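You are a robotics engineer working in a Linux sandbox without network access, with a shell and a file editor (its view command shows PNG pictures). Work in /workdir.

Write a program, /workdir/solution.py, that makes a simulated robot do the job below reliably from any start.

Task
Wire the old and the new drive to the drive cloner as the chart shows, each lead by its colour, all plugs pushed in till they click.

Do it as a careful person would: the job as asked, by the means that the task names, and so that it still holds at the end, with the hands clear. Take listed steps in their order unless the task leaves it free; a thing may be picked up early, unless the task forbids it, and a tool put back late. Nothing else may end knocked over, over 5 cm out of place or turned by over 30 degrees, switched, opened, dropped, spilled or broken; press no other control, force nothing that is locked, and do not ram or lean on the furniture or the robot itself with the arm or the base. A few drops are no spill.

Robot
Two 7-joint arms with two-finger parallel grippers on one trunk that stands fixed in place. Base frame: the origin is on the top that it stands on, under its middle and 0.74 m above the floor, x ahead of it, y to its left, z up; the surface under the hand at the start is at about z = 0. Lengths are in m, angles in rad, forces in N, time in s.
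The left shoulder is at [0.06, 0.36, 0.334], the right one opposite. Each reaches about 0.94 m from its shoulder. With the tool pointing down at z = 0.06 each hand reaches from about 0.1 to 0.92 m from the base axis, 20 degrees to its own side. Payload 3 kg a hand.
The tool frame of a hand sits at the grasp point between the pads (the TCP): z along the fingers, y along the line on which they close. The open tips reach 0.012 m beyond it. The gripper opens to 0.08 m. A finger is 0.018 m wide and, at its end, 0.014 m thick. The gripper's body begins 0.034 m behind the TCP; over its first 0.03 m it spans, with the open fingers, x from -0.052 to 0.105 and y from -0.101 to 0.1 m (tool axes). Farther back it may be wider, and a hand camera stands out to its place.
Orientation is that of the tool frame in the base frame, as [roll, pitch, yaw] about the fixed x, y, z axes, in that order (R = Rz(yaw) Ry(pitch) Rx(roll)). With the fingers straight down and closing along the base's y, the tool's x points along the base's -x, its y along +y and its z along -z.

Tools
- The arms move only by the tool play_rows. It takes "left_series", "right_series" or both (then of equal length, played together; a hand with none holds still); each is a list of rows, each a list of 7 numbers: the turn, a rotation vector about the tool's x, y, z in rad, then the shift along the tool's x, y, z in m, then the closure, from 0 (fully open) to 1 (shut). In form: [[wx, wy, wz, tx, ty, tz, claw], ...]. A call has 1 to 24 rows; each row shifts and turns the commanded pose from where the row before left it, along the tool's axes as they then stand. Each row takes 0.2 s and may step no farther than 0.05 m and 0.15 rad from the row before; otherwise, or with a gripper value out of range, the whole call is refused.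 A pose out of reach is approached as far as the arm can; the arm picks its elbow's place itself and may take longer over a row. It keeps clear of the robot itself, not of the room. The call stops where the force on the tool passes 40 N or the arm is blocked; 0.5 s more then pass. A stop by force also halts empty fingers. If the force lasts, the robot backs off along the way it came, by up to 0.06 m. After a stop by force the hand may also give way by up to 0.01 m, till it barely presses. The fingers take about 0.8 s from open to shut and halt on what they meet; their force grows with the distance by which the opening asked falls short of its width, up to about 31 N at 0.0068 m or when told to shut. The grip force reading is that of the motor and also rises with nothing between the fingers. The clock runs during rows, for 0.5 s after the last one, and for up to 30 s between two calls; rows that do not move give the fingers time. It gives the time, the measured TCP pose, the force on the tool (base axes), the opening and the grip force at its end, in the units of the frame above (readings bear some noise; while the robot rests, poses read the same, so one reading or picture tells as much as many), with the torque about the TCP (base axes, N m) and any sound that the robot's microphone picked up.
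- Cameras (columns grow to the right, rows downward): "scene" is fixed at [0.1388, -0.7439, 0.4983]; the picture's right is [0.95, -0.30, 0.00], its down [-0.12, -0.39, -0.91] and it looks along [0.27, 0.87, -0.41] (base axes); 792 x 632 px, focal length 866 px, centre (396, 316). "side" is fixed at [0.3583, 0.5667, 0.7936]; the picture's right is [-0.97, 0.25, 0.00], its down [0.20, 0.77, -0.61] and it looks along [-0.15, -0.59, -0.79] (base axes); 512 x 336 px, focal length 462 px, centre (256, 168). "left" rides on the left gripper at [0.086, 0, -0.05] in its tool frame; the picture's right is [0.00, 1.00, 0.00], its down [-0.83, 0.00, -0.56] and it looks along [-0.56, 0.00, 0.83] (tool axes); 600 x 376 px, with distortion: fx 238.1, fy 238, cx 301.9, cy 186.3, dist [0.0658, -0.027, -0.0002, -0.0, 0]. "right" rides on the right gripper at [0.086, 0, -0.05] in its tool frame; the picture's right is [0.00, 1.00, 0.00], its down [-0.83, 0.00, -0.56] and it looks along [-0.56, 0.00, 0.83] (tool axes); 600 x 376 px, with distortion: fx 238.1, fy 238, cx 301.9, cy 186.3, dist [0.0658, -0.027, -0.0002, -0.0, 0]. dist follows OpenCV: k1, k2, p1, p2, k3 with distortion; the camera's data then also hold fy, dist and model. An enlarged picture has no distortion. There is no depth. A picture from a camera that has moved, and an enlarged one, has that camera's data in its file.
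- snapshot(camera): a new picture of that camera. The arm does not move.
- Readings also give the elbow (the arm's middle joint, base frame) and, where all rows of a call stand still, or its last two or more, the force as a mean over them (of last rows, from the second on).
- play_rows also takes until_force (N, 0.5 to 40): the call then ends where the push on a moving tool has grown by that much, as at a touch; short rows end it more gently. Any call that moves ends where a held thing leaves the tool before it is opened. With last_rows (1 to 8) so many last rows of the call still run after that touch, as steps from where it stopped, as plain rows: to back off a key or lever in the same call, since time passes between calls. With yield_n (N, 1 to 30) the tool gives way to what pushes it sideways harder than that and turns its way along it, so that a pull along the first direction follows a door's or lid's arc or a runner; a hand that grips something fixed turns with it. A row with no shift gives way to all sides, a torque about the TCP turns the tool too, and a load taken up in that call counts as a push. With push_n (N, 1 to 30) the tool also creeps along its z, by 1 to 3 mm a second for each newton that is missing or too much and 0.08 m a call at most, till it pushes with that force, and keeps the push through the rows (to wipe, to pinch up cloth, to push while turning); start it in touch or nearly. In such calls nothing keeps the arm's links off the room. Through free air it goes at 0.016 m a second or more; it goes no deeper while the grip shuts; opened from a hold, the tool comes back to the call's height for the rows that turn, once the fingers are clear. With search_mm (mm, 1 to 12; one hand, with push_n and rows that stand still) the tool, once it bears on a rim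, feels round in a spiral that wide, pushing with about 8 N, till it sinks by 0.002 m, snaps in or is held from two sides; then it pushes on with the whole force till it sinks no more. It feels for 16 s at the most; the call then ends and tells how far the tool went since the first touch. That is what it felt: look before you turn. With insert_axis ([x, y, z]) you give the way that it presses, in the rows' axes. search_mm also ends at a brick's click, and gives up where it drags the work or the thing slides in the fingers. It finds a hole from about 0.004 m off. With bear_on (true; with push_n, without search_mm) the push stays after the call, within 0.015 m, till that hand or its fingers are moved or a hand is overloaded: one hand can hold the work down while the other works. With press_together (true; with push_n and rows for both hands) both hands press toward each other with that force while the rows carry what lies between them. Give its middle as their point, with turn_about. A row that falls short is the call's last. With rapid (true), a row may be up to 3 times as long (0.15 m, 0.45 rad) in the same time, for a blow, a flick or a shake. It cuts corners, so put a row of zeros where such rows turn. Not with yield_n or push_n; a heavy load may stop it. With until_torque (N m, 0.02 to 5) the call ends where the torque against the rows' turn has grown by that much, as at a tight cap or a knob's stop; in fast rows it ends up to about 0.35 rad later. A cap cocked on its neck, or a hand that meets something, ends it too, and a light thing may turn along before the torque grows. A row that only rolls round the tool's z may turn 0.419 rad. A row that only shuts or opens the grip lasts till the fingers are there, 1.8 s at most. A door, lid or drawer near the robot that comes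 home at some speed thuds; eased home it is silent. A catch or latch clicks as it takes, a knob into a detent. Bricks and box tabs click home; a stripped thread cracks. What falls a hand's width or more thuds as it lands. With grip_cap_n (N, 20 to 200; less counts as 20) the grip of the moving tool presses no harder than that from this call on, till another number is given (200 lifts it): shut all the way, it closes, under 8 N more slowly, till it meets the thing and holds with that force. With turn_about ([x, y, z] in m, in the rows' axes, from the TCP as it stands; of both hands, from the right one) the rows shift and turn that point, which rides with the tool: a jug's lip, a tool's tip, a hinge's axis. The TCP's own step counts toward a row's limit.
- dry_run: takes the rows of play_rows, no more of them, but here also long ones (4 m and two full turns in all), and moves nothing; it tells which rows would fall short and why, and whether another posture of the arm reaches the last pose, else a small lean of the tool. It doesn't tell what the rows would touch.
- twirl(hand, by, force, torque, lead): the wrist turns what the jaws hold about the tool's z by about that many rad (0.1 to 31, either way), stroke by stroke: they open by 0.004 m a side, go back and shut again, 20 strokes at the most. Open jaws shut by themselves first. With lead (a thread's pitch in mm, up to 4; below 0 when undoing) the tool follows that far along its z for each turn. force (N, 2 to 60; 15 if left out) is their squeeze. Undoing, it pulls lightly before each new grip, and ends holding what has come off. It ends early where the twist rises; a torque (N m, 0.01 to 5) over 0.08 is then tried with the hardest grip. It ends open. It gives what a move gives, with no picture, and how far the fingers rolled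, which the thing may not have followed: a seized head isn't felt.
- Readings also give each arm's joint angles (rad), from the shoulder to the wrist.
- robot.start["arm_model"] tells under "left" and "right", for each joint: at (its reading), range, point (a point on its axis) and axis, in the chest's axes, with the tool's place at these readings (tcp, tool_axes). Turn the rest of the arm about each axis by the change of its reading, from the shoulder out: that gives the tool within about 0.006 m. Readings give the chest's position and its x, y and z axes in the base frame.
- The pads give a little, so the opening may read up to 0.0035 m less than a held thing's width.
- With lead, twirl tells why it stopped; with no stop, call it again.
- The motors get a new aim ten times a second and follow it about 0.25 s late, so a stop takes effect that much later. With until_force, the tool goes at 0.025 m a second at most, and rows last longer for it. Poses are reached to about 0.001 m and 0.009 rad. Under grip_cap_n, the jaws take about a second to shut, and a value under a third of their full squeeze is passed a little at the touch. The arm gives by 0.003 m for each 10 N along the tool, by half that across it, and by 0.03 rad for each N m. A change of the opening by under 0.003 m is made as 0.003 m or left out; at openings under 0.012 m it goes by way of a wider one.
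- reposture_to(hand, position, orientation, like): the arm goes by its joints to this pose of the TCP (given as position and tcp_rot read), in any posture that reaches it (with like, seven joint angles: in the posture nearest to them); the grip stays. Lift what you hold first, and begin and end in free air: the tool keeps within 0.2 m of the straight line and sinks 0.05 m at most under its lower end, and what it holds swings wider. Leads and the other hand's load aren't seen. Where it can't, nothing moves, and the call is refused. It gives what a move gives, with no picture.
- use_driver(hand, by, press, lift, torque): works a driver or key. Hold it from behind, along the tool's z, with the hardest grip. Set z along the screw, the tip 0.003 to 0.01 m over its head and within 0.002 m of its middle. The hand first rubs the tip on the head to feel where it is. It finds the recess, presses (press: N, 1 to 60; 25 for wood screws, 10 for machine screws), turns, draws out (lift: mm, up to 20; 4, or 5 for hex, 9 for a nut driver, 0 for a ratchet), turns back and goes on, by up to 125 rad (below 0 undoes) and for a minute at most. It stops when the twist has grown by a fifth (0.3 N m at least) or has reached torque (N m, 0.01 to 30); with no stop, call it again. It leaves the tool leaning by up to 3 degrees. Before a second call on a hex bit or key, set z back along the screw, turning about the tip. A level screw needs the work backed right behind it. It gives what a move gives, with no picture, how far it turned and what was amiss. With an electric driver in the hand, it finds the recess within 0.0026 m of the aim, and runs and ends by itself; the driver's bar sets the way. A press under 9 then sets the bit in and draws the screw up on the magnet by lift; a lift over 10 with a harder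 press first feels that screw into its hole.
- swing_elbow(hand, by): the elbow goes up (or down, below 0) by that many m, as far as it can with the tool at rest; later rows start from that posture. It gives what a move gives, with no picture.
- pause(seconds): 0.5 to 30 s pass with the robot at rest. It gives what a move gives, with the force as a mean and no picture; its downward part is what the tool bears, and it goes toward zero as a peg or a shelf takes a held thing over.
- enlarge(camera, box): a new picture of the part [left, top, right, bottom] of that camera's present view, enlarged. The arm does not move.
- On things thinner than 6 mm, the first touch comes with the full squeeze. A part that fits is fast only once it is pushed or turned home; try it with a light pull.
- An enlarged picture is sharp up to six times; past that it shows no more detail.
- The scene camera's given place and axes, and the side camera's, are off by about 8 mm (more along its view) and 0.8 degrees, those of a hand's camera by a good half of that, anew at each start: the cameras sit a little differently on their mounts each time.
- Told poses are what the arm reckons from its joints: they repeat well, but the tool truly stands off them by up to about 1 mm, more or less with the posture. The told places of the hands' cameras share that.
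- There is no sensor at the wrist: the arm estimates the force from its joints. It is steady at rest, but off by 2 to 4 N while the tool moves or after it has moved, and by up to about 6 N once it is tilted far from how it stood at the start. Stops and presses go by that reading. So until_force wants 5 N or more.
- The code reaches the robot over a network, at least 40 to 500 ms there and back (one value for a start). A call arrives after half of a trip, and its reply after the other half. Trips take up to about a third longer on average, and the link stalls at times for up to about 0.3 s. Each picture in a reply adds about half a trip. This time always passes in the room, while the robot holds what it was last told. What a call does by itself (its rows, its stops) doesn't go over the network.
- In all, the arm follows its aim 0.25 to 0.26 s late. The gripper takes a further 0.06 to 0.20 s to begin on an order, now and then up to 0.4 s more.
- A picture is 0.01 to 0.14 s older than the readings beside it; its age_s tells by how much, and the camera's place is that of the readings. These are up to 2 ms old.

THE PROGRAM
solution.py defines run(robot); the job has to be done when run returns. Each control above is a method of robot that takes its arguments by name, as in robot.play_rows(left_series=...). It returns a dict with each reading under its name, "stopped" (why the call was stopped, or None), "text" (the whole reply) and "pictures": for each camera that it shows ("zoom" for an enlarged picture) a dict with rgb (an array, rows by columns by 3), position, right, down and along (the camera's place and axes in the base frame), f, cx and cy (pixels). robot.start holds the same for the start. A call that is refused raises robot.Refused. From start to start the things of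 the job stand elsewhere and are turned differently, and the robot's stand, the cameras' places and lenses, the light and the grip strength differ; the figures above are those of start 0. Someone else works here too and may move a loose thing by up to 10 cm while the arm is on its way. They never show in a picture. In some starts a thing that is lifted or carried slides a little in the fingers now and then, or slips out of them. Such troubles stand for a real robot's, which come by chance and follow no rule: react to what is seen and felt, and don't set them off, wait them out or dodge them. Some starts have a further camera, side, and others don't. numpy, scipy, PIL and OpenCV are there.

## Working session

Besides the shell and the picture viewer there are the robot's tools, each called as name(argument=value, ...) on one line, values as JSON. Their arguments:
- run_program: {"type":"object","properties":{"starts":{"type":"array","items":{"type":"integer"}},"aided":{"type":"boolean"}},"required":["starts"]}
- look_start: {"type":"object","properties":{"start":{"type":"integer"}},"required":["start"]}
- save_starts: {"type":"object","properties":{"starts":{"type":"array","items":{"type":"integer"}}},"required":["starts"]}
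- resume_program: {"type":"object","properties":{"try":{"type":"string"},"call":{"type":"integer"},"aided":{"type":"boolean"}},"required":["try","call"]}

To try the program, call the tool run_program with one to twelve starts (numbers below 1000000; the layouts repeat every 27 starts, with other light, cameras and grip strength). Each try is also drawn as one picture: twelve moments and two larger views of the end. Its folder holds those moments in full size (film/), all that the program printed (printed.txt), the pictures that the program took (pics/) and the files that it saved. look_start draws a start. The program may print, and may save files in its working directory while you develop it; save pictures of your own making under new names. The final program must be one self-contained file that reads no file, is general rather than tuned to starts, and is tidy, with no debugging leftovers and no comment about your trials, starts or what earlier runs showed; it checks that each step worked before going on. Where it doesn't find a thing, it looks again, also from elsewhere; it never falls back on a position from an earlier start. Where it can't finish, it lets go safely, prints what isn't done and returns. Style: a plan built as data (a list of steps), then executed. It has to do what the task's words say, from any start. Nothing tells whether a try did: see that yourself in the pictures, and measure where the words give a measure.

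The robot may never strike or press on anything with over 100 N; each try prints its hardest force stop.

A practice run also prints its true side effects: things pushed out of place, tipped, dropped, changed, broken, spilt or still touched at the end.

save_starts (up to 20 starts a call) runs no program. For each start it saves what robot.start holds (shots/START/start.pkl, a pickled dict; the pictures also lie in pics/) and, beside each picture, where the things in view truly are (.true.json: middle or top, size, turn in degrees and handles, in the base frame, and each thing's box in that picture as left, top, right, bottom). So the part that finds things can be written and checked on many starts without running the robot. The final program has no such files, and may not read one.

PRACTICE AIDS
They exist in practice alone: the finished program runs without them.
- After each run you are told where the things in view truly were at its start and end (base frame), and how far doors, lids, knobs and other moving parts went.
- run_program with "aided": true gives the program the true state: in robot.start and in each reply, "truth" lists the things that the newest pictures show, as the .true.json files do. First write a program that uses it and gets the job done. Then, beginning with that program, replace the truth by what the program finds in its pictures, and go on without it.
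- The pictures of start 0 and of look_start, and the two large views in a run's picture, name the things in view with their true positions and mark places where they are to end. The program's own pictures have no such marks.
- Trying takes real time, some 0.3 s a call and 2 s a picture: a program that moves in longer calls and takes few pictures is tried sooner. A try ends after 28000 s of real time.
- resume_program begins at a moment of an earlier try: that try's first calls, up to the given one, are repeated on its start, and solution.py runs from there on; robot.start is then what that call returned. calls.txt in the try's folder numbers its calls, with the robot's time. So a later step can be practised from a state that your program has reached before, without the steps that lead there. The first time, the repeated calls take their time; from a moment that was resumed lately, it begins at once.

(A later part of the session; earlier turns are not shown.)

```bash
cd /workdir && cat src/p5_job.py
```

```text
# ---------------------------------------------------------------- the job

# Camera places for mapping the leads: toward the arm's own side, out from the devices, and the lean.
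SURVEY_STATIONS = ((0.22, 0.0, -0.75), (0.08, 0.16, -0.32), (-0.06, 0.0, -0.75), (-0.2, 0.16, -0.32))


def seat_of(port, gap=0.0):
    """The pose of a plug that is home in the port, or that stands `gap` short of it."""
    return port.pose.shifted(-(PLUG_LENGTH / 2 + gap) * port.pose.axes[:, 0])


class Job:
    """What is known of the bench, and the actions that the steps are made of."""

    def __init__(self, robot):
        self.arms = [Arm(robot, side) for side in SHOULDERS]
        self.row = None
        self.wiring, self.kinds, self.order = [], {}, []
        self.clicked = set()
        self.scene = None
        self.hold = None

    # ---- hands

    def park(self, arm):
        arm.aim_fingers(FULL_OPENING)
        arm.glide(arm.pose.lifted_to(max(arm.pose.place[2], 0.36)))
        arm.travel(tool_pose([0.3, 0.66 * arm.outward, 0.42], 0.6 * arm.outward), within=0.02)

    def park_both(self, attempt=0):
        for arm in sorted(self.arms, key=lambda arm: arm is not self.arm):
            self.park(arm)

    def use(self, arm):
        if arm is not self.arm:
            self.park(self.arm)
            self.arm = arm

    def easiest_arm(self, *poses):
        return min(self.arms, key=lambda arm: max(map(arm.strain, poses)) + 0.001 * (arm is not self.arm))

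    def let_go(self):
        """Set down whatever the hand holds, and raise the hand."""
        arm = self.arm
        try:
            if self.hold is not None and arm.opening > 0.001:
                here = arm.pose
                level = tool_pose(here.place, here.facing)
                back = max(0.03 - device_gap(level.lifted_to(TIP), self.row), 0.0)
                arm.glide(here.shifted(-back * self.row.axes[:, 0]), stride=0.015)
                self.lower_to(arm.pose.lifted_to(TIP + 0.002))
        finally:
            self.hold = self.scene = None
            if arm.pose.place[2] < HOVER_Z - 0.01:
                arm.set_fingers(max(arm.opening + 0.008, 0.016) if arm.claw > 0.99 else arm.opening)
                arm.glide(arm.pose.lifted_to(HOVER_Z), stride=0.02)

    def lower_to(self, goal):
        """Go down gently, no farther than to a touch; tell by how much the hand stays above the goal."""
        self.arm.glide(goal, stride=0.005, until_force=7)
        return self.arm.pose.place[2] - goal.place[2]

    # ---- looking

    def look_from(self, place, yaw, lean, points=None):
        self.arm.aim_fingers(FULL_OPENING)
        self.arm.travel(tool_pose_for_camera(place, yaw, lean), within=0.01)
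        self.arm.set_fingers(FULL_OPENING)
        return self.arm.look(points)

    def find_devices(self, attempt):
        place = np.array([[0.24, 0.0, 0.38], [0.3, 0.1, 0.4], [0.3, -0.1, 0.4]])[attempt % 3]
        self.row = find_row(self.look_from(place, 0.0, -0.26))
        if self.row is None:
            raise Setback("the devices are not seen")

    def find_ports(self, attempt, arm):
        """Measure the ports with this arm's camera, which calibrates the camera as well."""
        self.use(arm)
        arm.calibration, views, pads = Calibration(), [], None
        for index, aside in enumerate(arm.outward * np.array([0.2, 0.12, 0.0, -0.12, -0.2]) * (1 - 0.1 * attempt)):
            depth, height = ((0.13, 0.18), (0.17, 0.21))[(index + attempt) % 2]
            part = self.row.to_base(box_corners([0.0, 0.15, 0.02]) + [0.0, aside, 0.035])
            views.append(self.look_from(self.row.to_base([-depth, aside, height]), self.row.yaw, 0.0, part))
            if index == attempt:
                fingers = arm.look(arm.pose.to_base(box_corners([0.02, 0.058, 0.012])))
                pads = sight_pads(fingers, arm.pose, arm.opening)
        arm.ports, mount = adjust_ports(self.row, pads, views)
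        arm.calibration = Calibration(mount, white_balance(pads))
        middle = np.mean([port.pose.place for port in arm.ports], axis=0)
        self.row = level_pose(at_height(middle, 0.0), arm.ports[0].pose.yaw)

    def read_wiring(self, attempt):
        """Read from the chart which colour goes to which port; each lead must join ports of one kind."""
        place = self.row.to_base([0.03 * attempt, 0.0, 0.38])
        whole = self.look_from(place, self.row.yaw, 0.0)
        pixels = np.concatenate(list(chart_lines(whole, self.row).values()))
        box = box_corners([45.0, 20.0, 0.0])[:, :2]
        close = self.arm.look(whole.camera.place + whole.rays((pixels[::5, None] + box).reshape(-1, 2)))
        wiring = read_chart(chart_lines(close, self.row))
        kinds = {(colour, port.kind) for colour, port in zip(wiring, self.arm.ports)}
        if len(wiring) != PORT_COUNT or len(kinds) != len(COLOURS):
            raise Setback("the chart is not made out")
        self.wiring, self.kinds = wiring, dict(kinds)
        self.order = sorted(COLOURS, key=lambda colour: self.kinds[colour] != "data")

    def survey(self, attempt=0):
        """Map the leads, unless the map still holds; each further attempt looks from other places."""
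        if self.scene is None:
            aside, depth, height = ((0.0, 0.0, 0.32), (0.05, 0.04, 0.3), (-0.03, 0.07, 0.34))[attempt % 3]
            stations = [(self.row.to_base([-d - depth, self.arm.outward * (u + aside), height]), lean + 2 * depth)
                        for u, d, lean in SURVEY_STATIONS]
            if self.arm.outward * self.row.to_local(self.arm.pose.place)[1] < 0:
                stations.reverse()
            self.scene = Scene([self.look_from(place, self.row.yaw, lean) for place, lean in stations], self.row, self.kinds)
        return self.scene

    def choose_order(self, attempt):
        self.order = lead_order(self.survey(attempt))

    def ports_of(self, colour):
        return [index for index, wanted in enumerate(self.wiring) if wanted == colour]

    def open_ports(self, colour):
        return [index for index in self.ports_of(colour) if index not in self.clicked]

    def loops_before(self, colour):
        """The port pairs of the leads that hang, or will hang, before this lead's turn has come."""
        return [[self.arm.ports[index] for index in self.ports_of(other)] for other in COLOURS if other != colour
                and (self.order.index(other) < self.order.index(colour) or not self.open_ports(other))]

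    def loose_plugs(self, scene, colour):
        """The lead's plugs that are not home; a port whose plug is seen to have left it is open again."""
        plugs = list(scene.plugs(colour))
        for index in self.clicked.intersection(self.ports_of(colour)):
            seat = seat_of(self.arm.ports[index])
            home = [plug for plug in plugs if np.linalg.norm(plug.pose.place - seat.place) < 0.008]
            if home:
                plugs = [plug for plug in plugs if plug is not home[0]]
            elif len(scene.plugs(colour)) == 2:
                self.clicked.discard(index)
        return sorted(plugs, key=lambda plug: -self.row.to_local(plug.pose.place)[1])

    # ---- handling

    def take(self, grip):
        """Check from close by that the plug still lies there, then go down and grip."""
        arm, self.scene = self.arm, None
        hover = Pose(at_height(grip.plug.pose.place, HOVER_Z), grip.tool.axes)
        arm.aim_fingers(grip.opening)
        arm.travel(hover.shifted((grip.tool.place - hover.place) * [0.5, 0.5, 0.0]))
        spread = np.array([0.002, 0.002, 0.0005, 0.1, 0.1, 0.1])
        plug = fit_plug([arm.look(grip.plug.frame(0.01))], grip.plug, spread, (0.004, 0.002, 0.001, 0.0005))
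        shift = (plug.pose.place - grip.plug.pose.place) * [1, 1, 0]
        if plug.match < 0.45 or np.linalg.norm(shift) > 0.006:
            raise Setback(f"the {plug.colour} plug is no longer where it was seen")
        tool = grip.tool.shifted(shift).turned(0.0 if grip.slack else wrapped(plug.pose.yaw - grip.plug.pose.yaw))
        if device_gap(tool, self.row) < 0.002:
            tool = grip.tool
        arm.move(tool.lifted_to(HOVER_Z), tool.lifted_to(max(GUARDED_Z, tool.place[2] + 0.015)), within=0.001, stride=0.02)
        if self.lower_to(tool.shifted(-0.001 * UP) if grip.slack else tool) > 0.0055:
            raise Setback(f"the fingers come down on something beside the {plug.colour} plug")
        arm.set_fingers(0.0)
        least, most = (0.0008, 0.0085) if grip.slack else 2 * plug.half[1] + np.array([-0.003, 0.001])
        if not least < arm.opening < most:
            raise Setback(f"the fingers close to {arm.opening:.4f} m on the {plug.colour} lead")
        self.hold = arm.pose.inverse() @ plug.pose
        return plug

    def draw_out(self, scene, plugs):
        """Of these plugs, bring the one into the open for which that is easiest; tell whether one was moved."""
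        choices = []
        for plug in plugs:
            around = Surroundings(scene, plug, self.row)
            anchor = next((seat_of(self.arm.ports[index], RELIEF[0] + PLUG_LENGTH / 2).place
                           for index in self.ports_of(plug.colour) if index in self.clicked), None)
            for grip in around.side_grips()[:1] + around.cord_grips():
                arm = self.easiest_arm(grip.tool, grip.tool.shifted(-0.08 * self.row.axes[:, 0]))
                if arm.strain(grip.tool) < 0.02 and grip.cost < min((choice[0] for choice in choices), default=np.inf):
                    cost, goal = around.open_place(grip, arm, anchor, self.loops_before(plug.colour))
                    choices += [(grip.cost + cost, grip, arm, goal)] if goal else []
        if not choices:
            return False
        _, grip, arm, goal = min(choices, key=lambda choice: choice[0])
        self.use(arm)
        self.take(grip)
        height = max(arm.pose.place[2], TIP + (0.012 if grip.slack else 0.014))
        arm.move(arm.pose.lifted_to(height), goal.lifted_to(height), stride=0.015)
        self.lower_to(goal)
        self.hold = None
        self.let_go()
        return True

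    def clear_loops(self, attempt):
        """Move loose plugs away from where the cord of an earlier lead is going to hang."""
        for _ in range(PORT_COUNT - 2 * attempt):
            scene = self.survey(attempt)
            coming = [colour for colour in self.order if len(self.open_ports(colour)) == 2]
            in_the_way = [plug for rank, colour in enumerate(coming) for plug in scene.plugs(colour)
                          if any(overhang(plug.pose.place, [self.arm.ports[index] for index in self.ports_of(earlier)]) > 0.003
                                 for earlier in coming[:rank])]
            if not self.draw_out(scene, in_the_way):
                return

    def measure_hold(self, plug, port):
        """Measure how the plug sits between the fingers, and where the port shows beside it."""
        arm = self.arm
        expected = plug.at(arm.pose @ self.hold)
        view = arm.look(np.concatenate([expected.frame(0.003), port.pose.to_base(box_corners([0.0, 0.014, 0.007]))]))
        spread = np.array([0.004, 0.0007, 0.003, 0.02, 0.2, 0.02])
        for ahead, pitch in product((0.0, -0.005, 0.005), (0.0, -0.3, 0.3)):
            start = expected.at(expected.pose.nudged(np.array([ahead, 0, 0, 0, pitch, 0])))
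            held = fit_plug([view], start, spread, (0.003, 0.002, 0.001, 0.0005))
            if held.match > 0.7:
                break
        else:
            raise Setback(f"the {plug.colour} plug is not made out between the fingers")
        self.hold = arm.pose.inverse() @ held.pose
        for _, seen in find_rims(view, port.pose, (0.018, -0.01, 0.01)):
            eye, spot = port.pose.to_local([view.camera.place, seen.pose.place])
            on_face = spot - (spot - eye) * spot[0] / (spot[0] - eye[0])
            if seen.kind == port.kind and np.linalg.norm(on_face) < 0.003:
                return Port(port.kind, port.pose.shifted(port.pose.axes @ on_face))
        return port

    def offering(self, port, gap):
        """The tool pose that holds the plug square to the port, `gap` short of home."""
        seat = seat_of(port, gap)
        tool = tool_pose(np.zeros(3), port.pose.yaw, max(-(tool_pose(np.zeros(3), 0.0) @ self.hold).pitch, -0.03))
        return tool.shifted(seat.place - (tool @ self.hold).place)

    def push_home(self, port):
        """Push straight in, feeling for the opening; tell whether the plug clicked."""
        arm = self.arm
        arm.heard.clear()
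        inward = port.pose.axes[:, 0]
        arm.play([np.zeros(6)] * 5, push_n=28, search_mm=4, insert_axis=list(map(float, inward @ arm.pose.axes)))
        short = -seat_of(port).to_local((arm.pose @ self.hold).place)[0]
        if not any("snap" in sound for sound in arm.heard) and short < 0.005:
            arm.glide(arm.pose.shifted(0.012 * inward), stride=0.002, until_force=12)
        return any("snap" in sound for sound in arm.heard)

    def plug_in(self, grip, index):
        """Carry a plug to its port, push it in till it clicks, let go, and see that it sits."""
        arm, port = self.arm, self.arm.ports[index]
        plug = self.take(grip)
        self.hold = centred(self.hold)
        standoff = TONGUE_LENGTH + 0.011
        start = arm.pose
        if self.row.to_local(plug.pose.place)[0] > -PLUG_LENGTH:
            start = start.shifted(-standoff * self.row.axes[:, 0])
        arm.move(start, start.lifted_to(CARRY_Z), self.offering(port, standoff + 0.025).lifted_to(CARRY_Z), stride=0.025)
        for _ in range(3):
            arm.move(self.offering(port, standoff), within=0.001, stride=0.015)
            seen = self.measure_hold(plug, port)
            home = self.offering(seen, 0.0)
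            if not -0.012 < self.hold.place[0] < 0.0005 or abs(home.pitch) > 0.45 or device_gap(home, self.row) < 0:
                raise Setback(f"the {plug.colour} plug has slid too far between the fingers")
            arm.move(self.offering(seen, TONGUE_LENGTH + 0.003), within=0.0007, stride=0.01)
            if self.push_home(seen):
                break
            arm.glide(arm.pose.shifted(-0.015 * port.pose.axes[:, 0]), stride=0.005)
        else:
            raise Setback(f"the {plug.colour} plug does not click into port {index + 1}")
        self.hold = None
        self.let_go()
        self.clicked.add(index)
        self.check_seat(index)

    def check_seat(self, index):
        """From just above a port, make sure that its plug sits flush."""
        port = self.arm.ports[index]
        home = Plug(self.wiring[index], port.kind, seat_of(port))
        spread = np.array([0.004, 0.001, 0.0001, 0.03, 0.05, 0.05])
        plug = fit_plug([self.arm.look(home.frame(0.008))], home, spread, (0.004, 0.002, 0.001, 0.0005))
        if plug.match < 0.45 or np.any(np.abs(home.pose.to_local(plug.pose.place)) > [0.0025, 0.004, 0.004]):
            self.clicked.discard(index)
            raise Setback(f"the {home.colour} plug does not sit in port {index + 1}")

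    def connect_end(self, attempt, colour, remaining):
        """Plug in one end of a lead, so that `remaining` ends are left; first make its plugs easy to grip."""
        for draws in range(4):
            if len(self.open_ports(colour)) <= remaining:
                return
            scene = self.survey(attempt)
            plugs = self.loose_plugs(scene, colour)
            if not plugs or len(plugs) < len(self.open_ports(colour)) and attempt < 2:
                raise Setback(f"a {colour} plug is not seen")
            choices, awkward = [], []
            for plug, index in zip(plugs, self.open_ports(colour)):
                seat = seat_of(self.arm.ports[index])
                tug = sum(np.linalg.norm(other.pose.place - seat.place) for other in plugs if other is not plug)
                grips = [(grip.cost + 5 * tug, grip, self.easiest_arm(grip.tool, side_grip_pose(plug.at(seat))), index)
                         for grip in Surroundings(scene, plug, self.row).side_grips()]
                grips = [choice for choice in grips if choice[2].strain(choice[1].tool) < 0.02][:1]
                choices += grips
                if not grips or grips[0][1].clash > 1.0 + draws + attempt:
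                    awkward.append(plug)
            if awkward and (draws < 2 or len(awkward) == len(plugs)) and self.draw_out(scene, awkward):
                continue
            if not choices:
                raise Setback(f"there is no room to grip the {colour} lead")
            _, grip, arm, index = min(choices, key=lambda choice: choice[0])
            self.use(arm)
            self.plug_in(grip, index)
        if len(self.open_ports(colour)) > remaining:
            raise Setback(f"the {colour} plug is still hard to get at")

    def check_all(self, attempt):
        """Look at each port once more."""
        for index in sorted(self.clicked):
            port = self.arm.ports[index]
            tool = side_grip_pose(Plug(self.wiring[index], port.kind, seat_of(port))).lifted_to(HOVER_Z)
            self.arm.move(tool) if self.arm.pose.place[2] < TRAVEL_Z else self.arm.travel(tool)
            try:
                self.check_seat(index)
            except Setback as setback:
                print(f"Check: {setback}.")


def centred(hold):
    """A plug's pose in the tool once the fingers have squared it between them."""
    level = tool_pose(np.zeros(3), 0.0)
    plug = level @ hold
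    return level.inverse() @ Pose(plug.place * [1, 0, 1], turn([0.0, -plug.pitch, 0.0]))


# ---------------------------------------------------------------- the plan

@dataclass
class Step:
    aim: str
    action: object
    arguments: tuple = ()
    attempts: int = 3


def preparation(job):
    return [Step("move the hands out of the view", job.park_both),
            Step("find the devices", job.find_devices),
            *(Step(f"find the ports with the {arm.side} camera", job.find_ports, (arm,), 4) for arm in job.arms),
            Step("read the chart", job.read_wiring)]


def tidying(job):
    return [Step("make room in front of the ports", job.clear_loops),
            Step("see which lead lies on top", job.choose_order)]


def wiring_plan(job):
    steps = []
    for colour in job.order:
        if job.open_ports(colour):
            steps += [Step(f"make room for the {colour} lead", job.clear_loops),
                      Step(f"plug in one end of the {colour} lead", job.connect_end, (colour, 1), 5),
                      Step(f"plug in the other end of the {colour} lead", job.connect_end, (colour, 0), 5)]
    return [*steps, Step("check all plugs", job.check_all)]


def execute(job, plan, stop_on_failure):
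    """Run the steps in turn, each till it works or its attempts are used up; tell whether all worked."""
    all_worked = True
    for step in plan:
        for attempt in range(step.attempts):
            try:
                step.action(attempt, *step.arguments)
                break
            except (Setback, job.arm.robot.Refused) as setback:
                print(f"Trying to {step.aim}: {setback}.")
                job.let_go()
        else:
            all_worked = False
            if stop_on_failure:
                break
    return all_worked


def run(robot):
    job = Job(robot)
    if execute(job, preparation(job), stop_on_failure=True):
        for _ in range(3):
            execute(job, tidying(job), stop_on_failure=False)
            execute(job, wiring_plan(job), stop_on_failure=False)
            if len(job.clicked) == PORT_COUNT:
                break
    execute(job, [Step("clear the hands", job.park_both)], stop_on_failure=False)
    missing = [f"port {index + 1}" for index in range(PORT_COUNT) if index not in job.clicked]
    print(f"Not done: no plug sits in {', '.join(missing)} (from the left)." if missing else "All plugs are in.")
```

```bash
cd /workdir && cat src/p4_plan.py && cat dev/wrap.py
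```

```text
# ---------------------------------------------------------------- where to grip, where to put

@dataclass
class Grip:
    """A way to take a plug: by its sides, or by its cord with `slack` between fingers and plug."""
    plug: Plug
    tool: Pose
    opening: float
    clash: float
    cost: float
    slack: float = 0.0


def patch(half_length, half_width, spacing=0.004):
    """Points that cover a level rectangle."""
    xs, ys = (np.linspace(-half, half, int(2 * half / spacing) + 2) for half in (half_length, half_width))
    return np.array([[x, y, 0.0] for x in xs for y in ys])


def finger_patch(opening):
    return patch(FINGER_HALF_WIDTH, opening / 2 + FINGER_THICKNESS)


def device_gap(tool, row):
    """How far the hand's body stays in front of the devices; large if it passes over them."""
    corners = row.to_local(tool.to_base(HAND_UNDERSIDE))
    return np.min(np.where(corners[:, 2] > DEVICE_HEIGHT, 1.0, -corners[:, 0]))


def side_grip_pose(plug, back=0.003, lowest_tips=0.0015):
    tool = tool_pose(plug.pose.to_base([-back, 0.0, 0.0]), plug.pose.yaw, np.clip(plug.pose.pitch, -0.3, 0.3) + 0.04)
    return tool.lifted_to(max(tool.place[2] - 0.004, lowest_tips) + TIP)


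def overhang(places, ends):
    """How deep places lie under the loop in which a lead will hang between its two ports (0 if clear)."""
    first, second = (port.pose for port in ends)
    half_span = np.linalg.norm(first.place - second.place) / 2
    depth = np.sqrt(max(2 * (CORD_LENGTH / np.pi) ** 2 - half_span ** 2, 0.0))
    local = (places - (first.place + second.place) / 2) @ first.axes
    out = np.maximum(-local[..., 0] - PLUG_LENGTH - RELIEF[0], 0.0)
    return 0.1 * np.maximum(1 - np.hypot(local[..., 1] / (half_span + 0.035), out / (depth + 0.025)), 0.0)


class Surroundings:
    """All that lies round one plug, for judging where there is room for the fingers."""

    def __init__(self, scene, plug, row):
        self.plug, self.row = plug, row
        own = scene.clouds[plug.colour]
        self.cord = trace_cord(plug, own)
        on_plug = np.all(np.abs(plug.pose.to_local(own)[:, :2]) < plug.half[:2] + [RELIEF[0], 0.005], axis=1)
        on_cord = cKDTree(self.cord[:, :2]).query(own[:, :2])[0] < 0.007
        tops = [other.pose.to_base(patch(other.half[0] + 0.004, other.half[1], 0.002) + [0.004, 0, other.half[2]])
                for colour in COLOURS for other in scene.plugs(colour) if other is not plug]
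        self.points = np.concatenate([own[~on_plug & ~on_cord], scene.points(plug.colour), *tops])
        self._trees = {}

    def crowding(self, places, above=-0.02, margin=0.004):
        """How many of the places (last but one axis) have something near that is higher than `above`."""
        level = round(above / 0.002)
        if level not in self._trees:
            self._trees[level] = cKDTree(self.points[self.points[:, 2] > level * 0.002, :2])
        distance = self._trees[level].query(places[..., :2], k=[6], distance_upper_bound=margin)[0][..., 0]
        return np.maximum(1 - distance / margin, 0).sum(axis=-1)

    def side_grips(self):
        """Grips on the plug's sides, best first; over a lying cord the finger tips stay a little higher."""
        plug, grips = self.plug, []
        covered = self.crowding(plug.pose.to_base(patch(*plug.half[:2])), plug.pose.place[2] + 0.004, 0.003)
        for back, skew in product((0.003, 0.001, 0.005, 0.007), (0.0, -0.12, 0.12, -0.25, 0.25)):
            opening = 2 * plug.half[1] + 0.011 + 0.02 * abs(skew)
            fingers = side_grip_pose(plug, back).turned(skew).to_base(finger_patch(opening))
            lying = self.crowding(fingers)
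            tool = side_grip_pose(plug, back, 2 * CORD_RADIUS + 0.0003) if lying > 0.3 else side_grip_pose(plug, back)
            if device_gap(tool.turned(skew), self.row) > 0.004:
                clash = covered + self.crowding(fingers, max(tool.place[2] - TIP - 0.003, 0.008))
                cost = clash + 0.03 * lying + 50 * abs(back - 0.003) + 2 * abs(skew)
                grips.append(Grip(plug, tool.turned(skew), opening, clash, cost))
        return sorted(grips, key=lambda grip: grip.cost)

    def cord_grips(self):
        """The best grip on each stretch of the cord; the fingers may stand a little askew to it."""
        opening, best = 0.016, {}
        for index, skew in product(range(1, len(self.cord) - 1), (0.0, -0.25, 0.25, -0.5, 0.5)):
            place, slack = self.cord[index], 0.005 * index
            yaw = wrapped(yaw_of(self.cord[index - 1] - self.cord[index + 1]) - self.row.yaw, np.pi) + self.row.yaw
            tool = tool_pose(at_height(place, max(place[2] - 0.008, 0.0) + TIP), yaw + skew)
            if device_gap(tool, self.row) > 0.005 and place[0] > NEAREST_X - 0.04:
                clash = self.crowding(tool.to_base(finger_patch(opening)), place[2] - 0.012)
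                grip = Grip(self.plug, tool, opening, clash, clash + 0.3 + 25 * slack + 4 * skew ** 2, slack)
                best[index // 5] = min(grip, best.get(index // 5, grip), key=lambda grip: grip.cost)
        return list(best.values())

    def open_place(self, grip, arm, anchor, loops):
        """The cheapest tool pose that leaves the plug in the open and clear of the loops, with its cost."""
        steps = np.array(list(product(np.arange(-0.18, 0.061, 0.01), np.arange(-0.15, 0.151, 0.01), [0.0])))
        shifts = steps @ self.row.axes.T
        pull = -heading(self.plug.pose.yaw) if grip.slack < 0.02 else unit((grip.tool.place - self.plug.tail) * [1, 1, 0])
        unruly = np.linalg.norm(np.cross(shifts, pull), axis=1) + 4 * np.maximum(-shifts @ pull, 0)
        askew = wrapped(self.plug.pose.yaw - self.row.yaw)
        straighten = -askew if grip.slack < 0.04 else wrapped(self.row.yaw - grip.tool.facing) / 2
        choices = [(np.inf, None)]
        for rotation in np.clip([straighten, straighten / 2], -1.4, 1.4):
            tool = grip.tool.turned(rotation).lifted_to(TIP + 0.001)
            plug = (tool @ grip.tool.inverse() @ self.plug.pose).lifted_to(PLUG_HEIGHT / 2)
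            tools, plugs = tool.place + shifts, self.row.to_local(plug.place + shifts)
            fingers = tool.to_base(finger_patch(grip.opening)[::2]) + shifts[:, None]
            room = plug.to_base(patch(0.02, self.plug.half[1] + 0.024, 0.008)) + shifts[:, None]
            trail = plug.to_base(np.linspace([-0.02, 0, 0], [-0.11, 0, 0], 12)) + shifts[:, None]
            sweep = sum(self.crowding(fingers - share * shifts[:, None], 0.014, 0.012) for share in (0.2, 0.4, 0.6, 0.8))
            cost = (10 * np.linalg.norm(shifts, axis=1) + 150 * grip.slack * unruly + 2 * abs(askew + rotation)
                    + 150 * np.maximum(plugs[:, 0] + 0.1 + 0.06 * abs(np.sin(askew + rotation)), 0)
                    + 150 * np.maximum(NEAREST_X - tools[:, 0], 0)
                    + 100 * np.array([arm.strain(Pose(place, tool.axes)) for place in tools])
                    + 400 * sum(overhang(plug.place + shifts + 0.01 * self.row.axes[:, 0], ends) for ends in loops)
                    + self.crowding(room, 0.008, 0.012) + 0.2 * self.crowding(room, margin=0.012)
                    + self.crowding(trail, 0.008, 0.02) + 0.5 * self.crowding(trail, margin=0.012)
                    + 0.6 * self.crowding(fingers) + 0.6 * sweep)
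            allowed = (device_gap(tool, self.row) - steps[:, 0] > 0.005) & (np.abs(plugs[:, 1]) < 0.33)
            allowed &= np.linalg.norm(shifts, axis=1) + 0.03 * abs(rotation) > 0.02
            if anchor is not None:
                limit = max(CORD_LENGTH - grip.slack - 0.06, np.linalg.norm(grip.tool.place - anchor) - 0.005)
                allowed &= np.linalg.norm(tools - anchor, axis=1) < limit
            if allowed.any():
                best = np.where(allowed, cost, np.inf).argmin()
                choices.append((cost[best], tool.shifted(shifts[best])))
        return min(choices, key=lambda choice: choice[0])


def rests_on(upper, lower):
    """Whether one lead's cloud lies on top of another's where the two meet."""
    if not len(upper) or not len(lower):
        return False
    meeting = [cloud[cKDTree(other[:, :2]).query(cloud[:, :2])[0] < 0.005, 2]
               for cloud, other in ((upper, lower), (lower, upper))]
    return min(map(len, meeting)) > 10 and np.median(meeting[0]) - np.median(meeting[1]) > 0.0015


def lead_order(scene):
    """Leads that lie on top come first; apart from that, the taut data leads go under the power leads."""
    piled = [(a, b) for a, b in permutations(COLOURS, 2) if rests_on(scene.clouds[a], scene.clouds[b])]

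    def awkwardness(order):
        return (sum(order.index(upper) > order.index(lower) for upper, lower in piled),
                sum(rank for rank, colour in enumerate(order) if scene.kinds[colour] == "data"))

    return min(permutations(COLOURS), key=awkwardness)




# ================= development instrumentation (not part of the final program)
import pickle as _pk, functools as _ft, time as _tm
_LOG=open('log.txt','w'); _N=[0]; _J=[None]
def _mm(v): return np.round(np.asarray(v)*1000,1).tolist()
def _log(*a):
    j=_J[0]
    print('[%d t=%.0f]'%(_N[0],max(a.readings['clock'] for a in j.arms) if j else 0),*a,file=_LOG,flush=True)
def _wrapm(cls,name,before=None,after=None):
    f=getattr(cls,name)
    @_ft.wraps(f)
    def g(*a,**k):
        if before: before(*a,**k)
        try: r=f(*a,**k)
        except Setback as e:
            if not getattr(e,'logged',0): _log('SETBACK in',name,e); e.logged=1
            raise
        if after: after(r,*a,**k)
        return r
    setattr(cls,name,g)
_wrapm(Job,'__init__',after=lambda r,j,robot:_J.__setitem__(0,j))
def _pl(p): return '%s %s yaw %.0f pitch %.0f roll %.0f m%.2f'%(p.colour,_mm(p.pose.place),np.degrees(p.pose.yaw),np.degrees(p.pose.pitch),np.degrees(np.arctan2(p.pose.axes[2,1],p.pose.axes[2,2])),p.match)
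def _tl(t): return '%s yaw %.0f lean %.0f'%(_mm(t.place),np.degrees(yaw_of(-t.axes[:,0])),-np.degrees(t.pitch))
def _aplay(r,arm,steps,**o):
    _N[0]+=(len(steps)+23)//24
    R=arm.readings
    if r or o or R.get('heard'): _log('  play',arm.side,{k:v for k,v in o.items() if k!='insert_axis'},'->',r,R.get('heard'),_mm(arm.pose.place),'F',R[arm.side+'_contact_force'],'w',R[arm.side+'_width'],[v for k,v in R.items() if 'since the first' in k])
_wrapm(Arm,'play',after=_aplay)
_V=[0]
def _vinit(r,v,picture,cal):
    _N[0]+=1; _V[0]+=1; v.n=_N[0]
    _pk.dump(dict(pic={k:(cv2.imencode('.png',np.asarray(x))[1] if k=='rgb' else x) for k,x in picture.items()},mount=cal.mount,gains=cal.gains),open('v%04d.pkl'%v.n,'wb'))
_wrapm(View,'__init__',after=_vinit)
def _survey(sc,j,*a):
    if getattr(sc,'logged',0): return
    sc.logged=1
    _log('survey',j.arm.side,[v.n for v in sc.views])
    for c in COLOURS:
        for p in sc.plugs(c): _log('      ',_pl(p))
    _pk.dump(dict(views=[v.n for v in sc.views],row=(j.row.place,j.row.axes),clicked=set(j.clicked),ports=[(p.kind,p.pose.place,p.pose.axes) for p in j.arm.ports]),open('s%04d.pkl'%_N[0],'wb'))
_wrapm(Job,'survey',after=_survey)
_fit=fit_plug
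def fit_plug(views,plug,spread,*a):
    r=_fit(views,plug,spread,*a)
    if len(views)==1:
        _log('  fit',views[0].n,_pl(r),'moved',_mm(plug.pose.to_local(r.pose.place)))
        im=np.clip(views[0].rgb,0,255).astype(np.uint8)
        for p in views[0].project(r.pose.to_base(outline(r,r.pose.to_local(views[0].camera.place))[0])): cv2.circle(im,(int(np.clip(p[0],-9,999)+.5),int(np.clip(p[1],-9,999)+.5)),1,(255,255,255),-1)
        cv2.imwrite('fit%04d.jpg'%views[0].n,im[...,::-1])
    return r
_wrapm(Job,'find_ports',after=lambda r,j,a,arm:_log('ports',arm.side,'mount',_mm(arm.calibration.mount),[_mm(p.pose.place) for p in arm.ports]))
_wrapm(Job,'read_wiring',after=lambda r,j,a:_log('wiring',j.wiring))
_wrapm(Job,'choose_order',after=lambda r,j,a:_log('order',j.order))
_wrapm(Job,'connect_end',before=lambda j,a,c,e:_log('== connect',c,e,'attempt',a))
_wrapm(Job,'take',before=lambda j,g:_log('take',j.arm.side,_pl(g.plug),'tool',_tl(g.tool),'clash %.1f cost %.1f slack %.3f strain %.3f'%(g.clash,g.cost,g.slack,j.arm.strain(g.tool))),after=lambda r,j,g:_log('  took w',j.arm.opening,_tl(j.arm.pose),j.arm.readings[j.arm.side+'_joint angles']))
_wrapm(Job,'draw_out',before=lambda j,sc,pl:pl and _log('DRAW',[p.colour for p in pl]))
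_wrapm(Surroundings,'open_place',after=lambda r,su,g,*a:_log('       option',g.plug.colour,_mm(g.plug.pose.place),'slack %.3f grip %.1f place %.1f'%(g.slack,g.cost,r[0]),r[1] and _tl(r[1])))
_wrapm(Job,'clear_loops',before=lambda j,a:_log('== clear loops',a))
def _trav(r,arm,*a,**k):
    _N[0]+=1
    if arm.readings['stopped']: _log('  TRAVEL STOP',arm.readings['stopped'])
_wrapm(Arm,'travel',after=_trav)
_wrapm(Job,'plug_in',before=lambda j,g,i:_log('PLUG into',i))
_wrapm(Job,'measure_hold',after=lambda r,j,pl,port:_log('  hold',_mm(j.hold.place),'pitch %.1f'%np.degrees((tool_pose(np.zeros(3),0.0)@j.hold).pitch),'rim',_mm(port.pose.to_local(r.pose.place)) if r is not port else None))
_wrapm(Job,'push_home',after=lambda r,j,port:_log('  pushed',r,'short',_mm(seat_of(port).to_local((j.arm.pose@j.hold).place))))
for _n in ('check_seat','check_all','find_devices','park'): _wrapm(Job,_n)
_wrapm(Job,'let_go',after=lambda r,j:_log('  let go',_tl(j.arm.pose)))

_LIMIT=1300
_ex=execute
def _watch(*a,**k):
    j=_J[0]
    if max(m.readings['clock'] for m in j.arms)>_LIMIT: raise SystemExit('dev time limit')
_wrapm(Job,'survey',before=_watch)
import builtins as _b
def print(*a,**k):
    if k: return _b.print(*a,**k)
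    _log('PRINT',*a)
    if not str(a[0]).startswith('Trying'): _b.print(*a)
```

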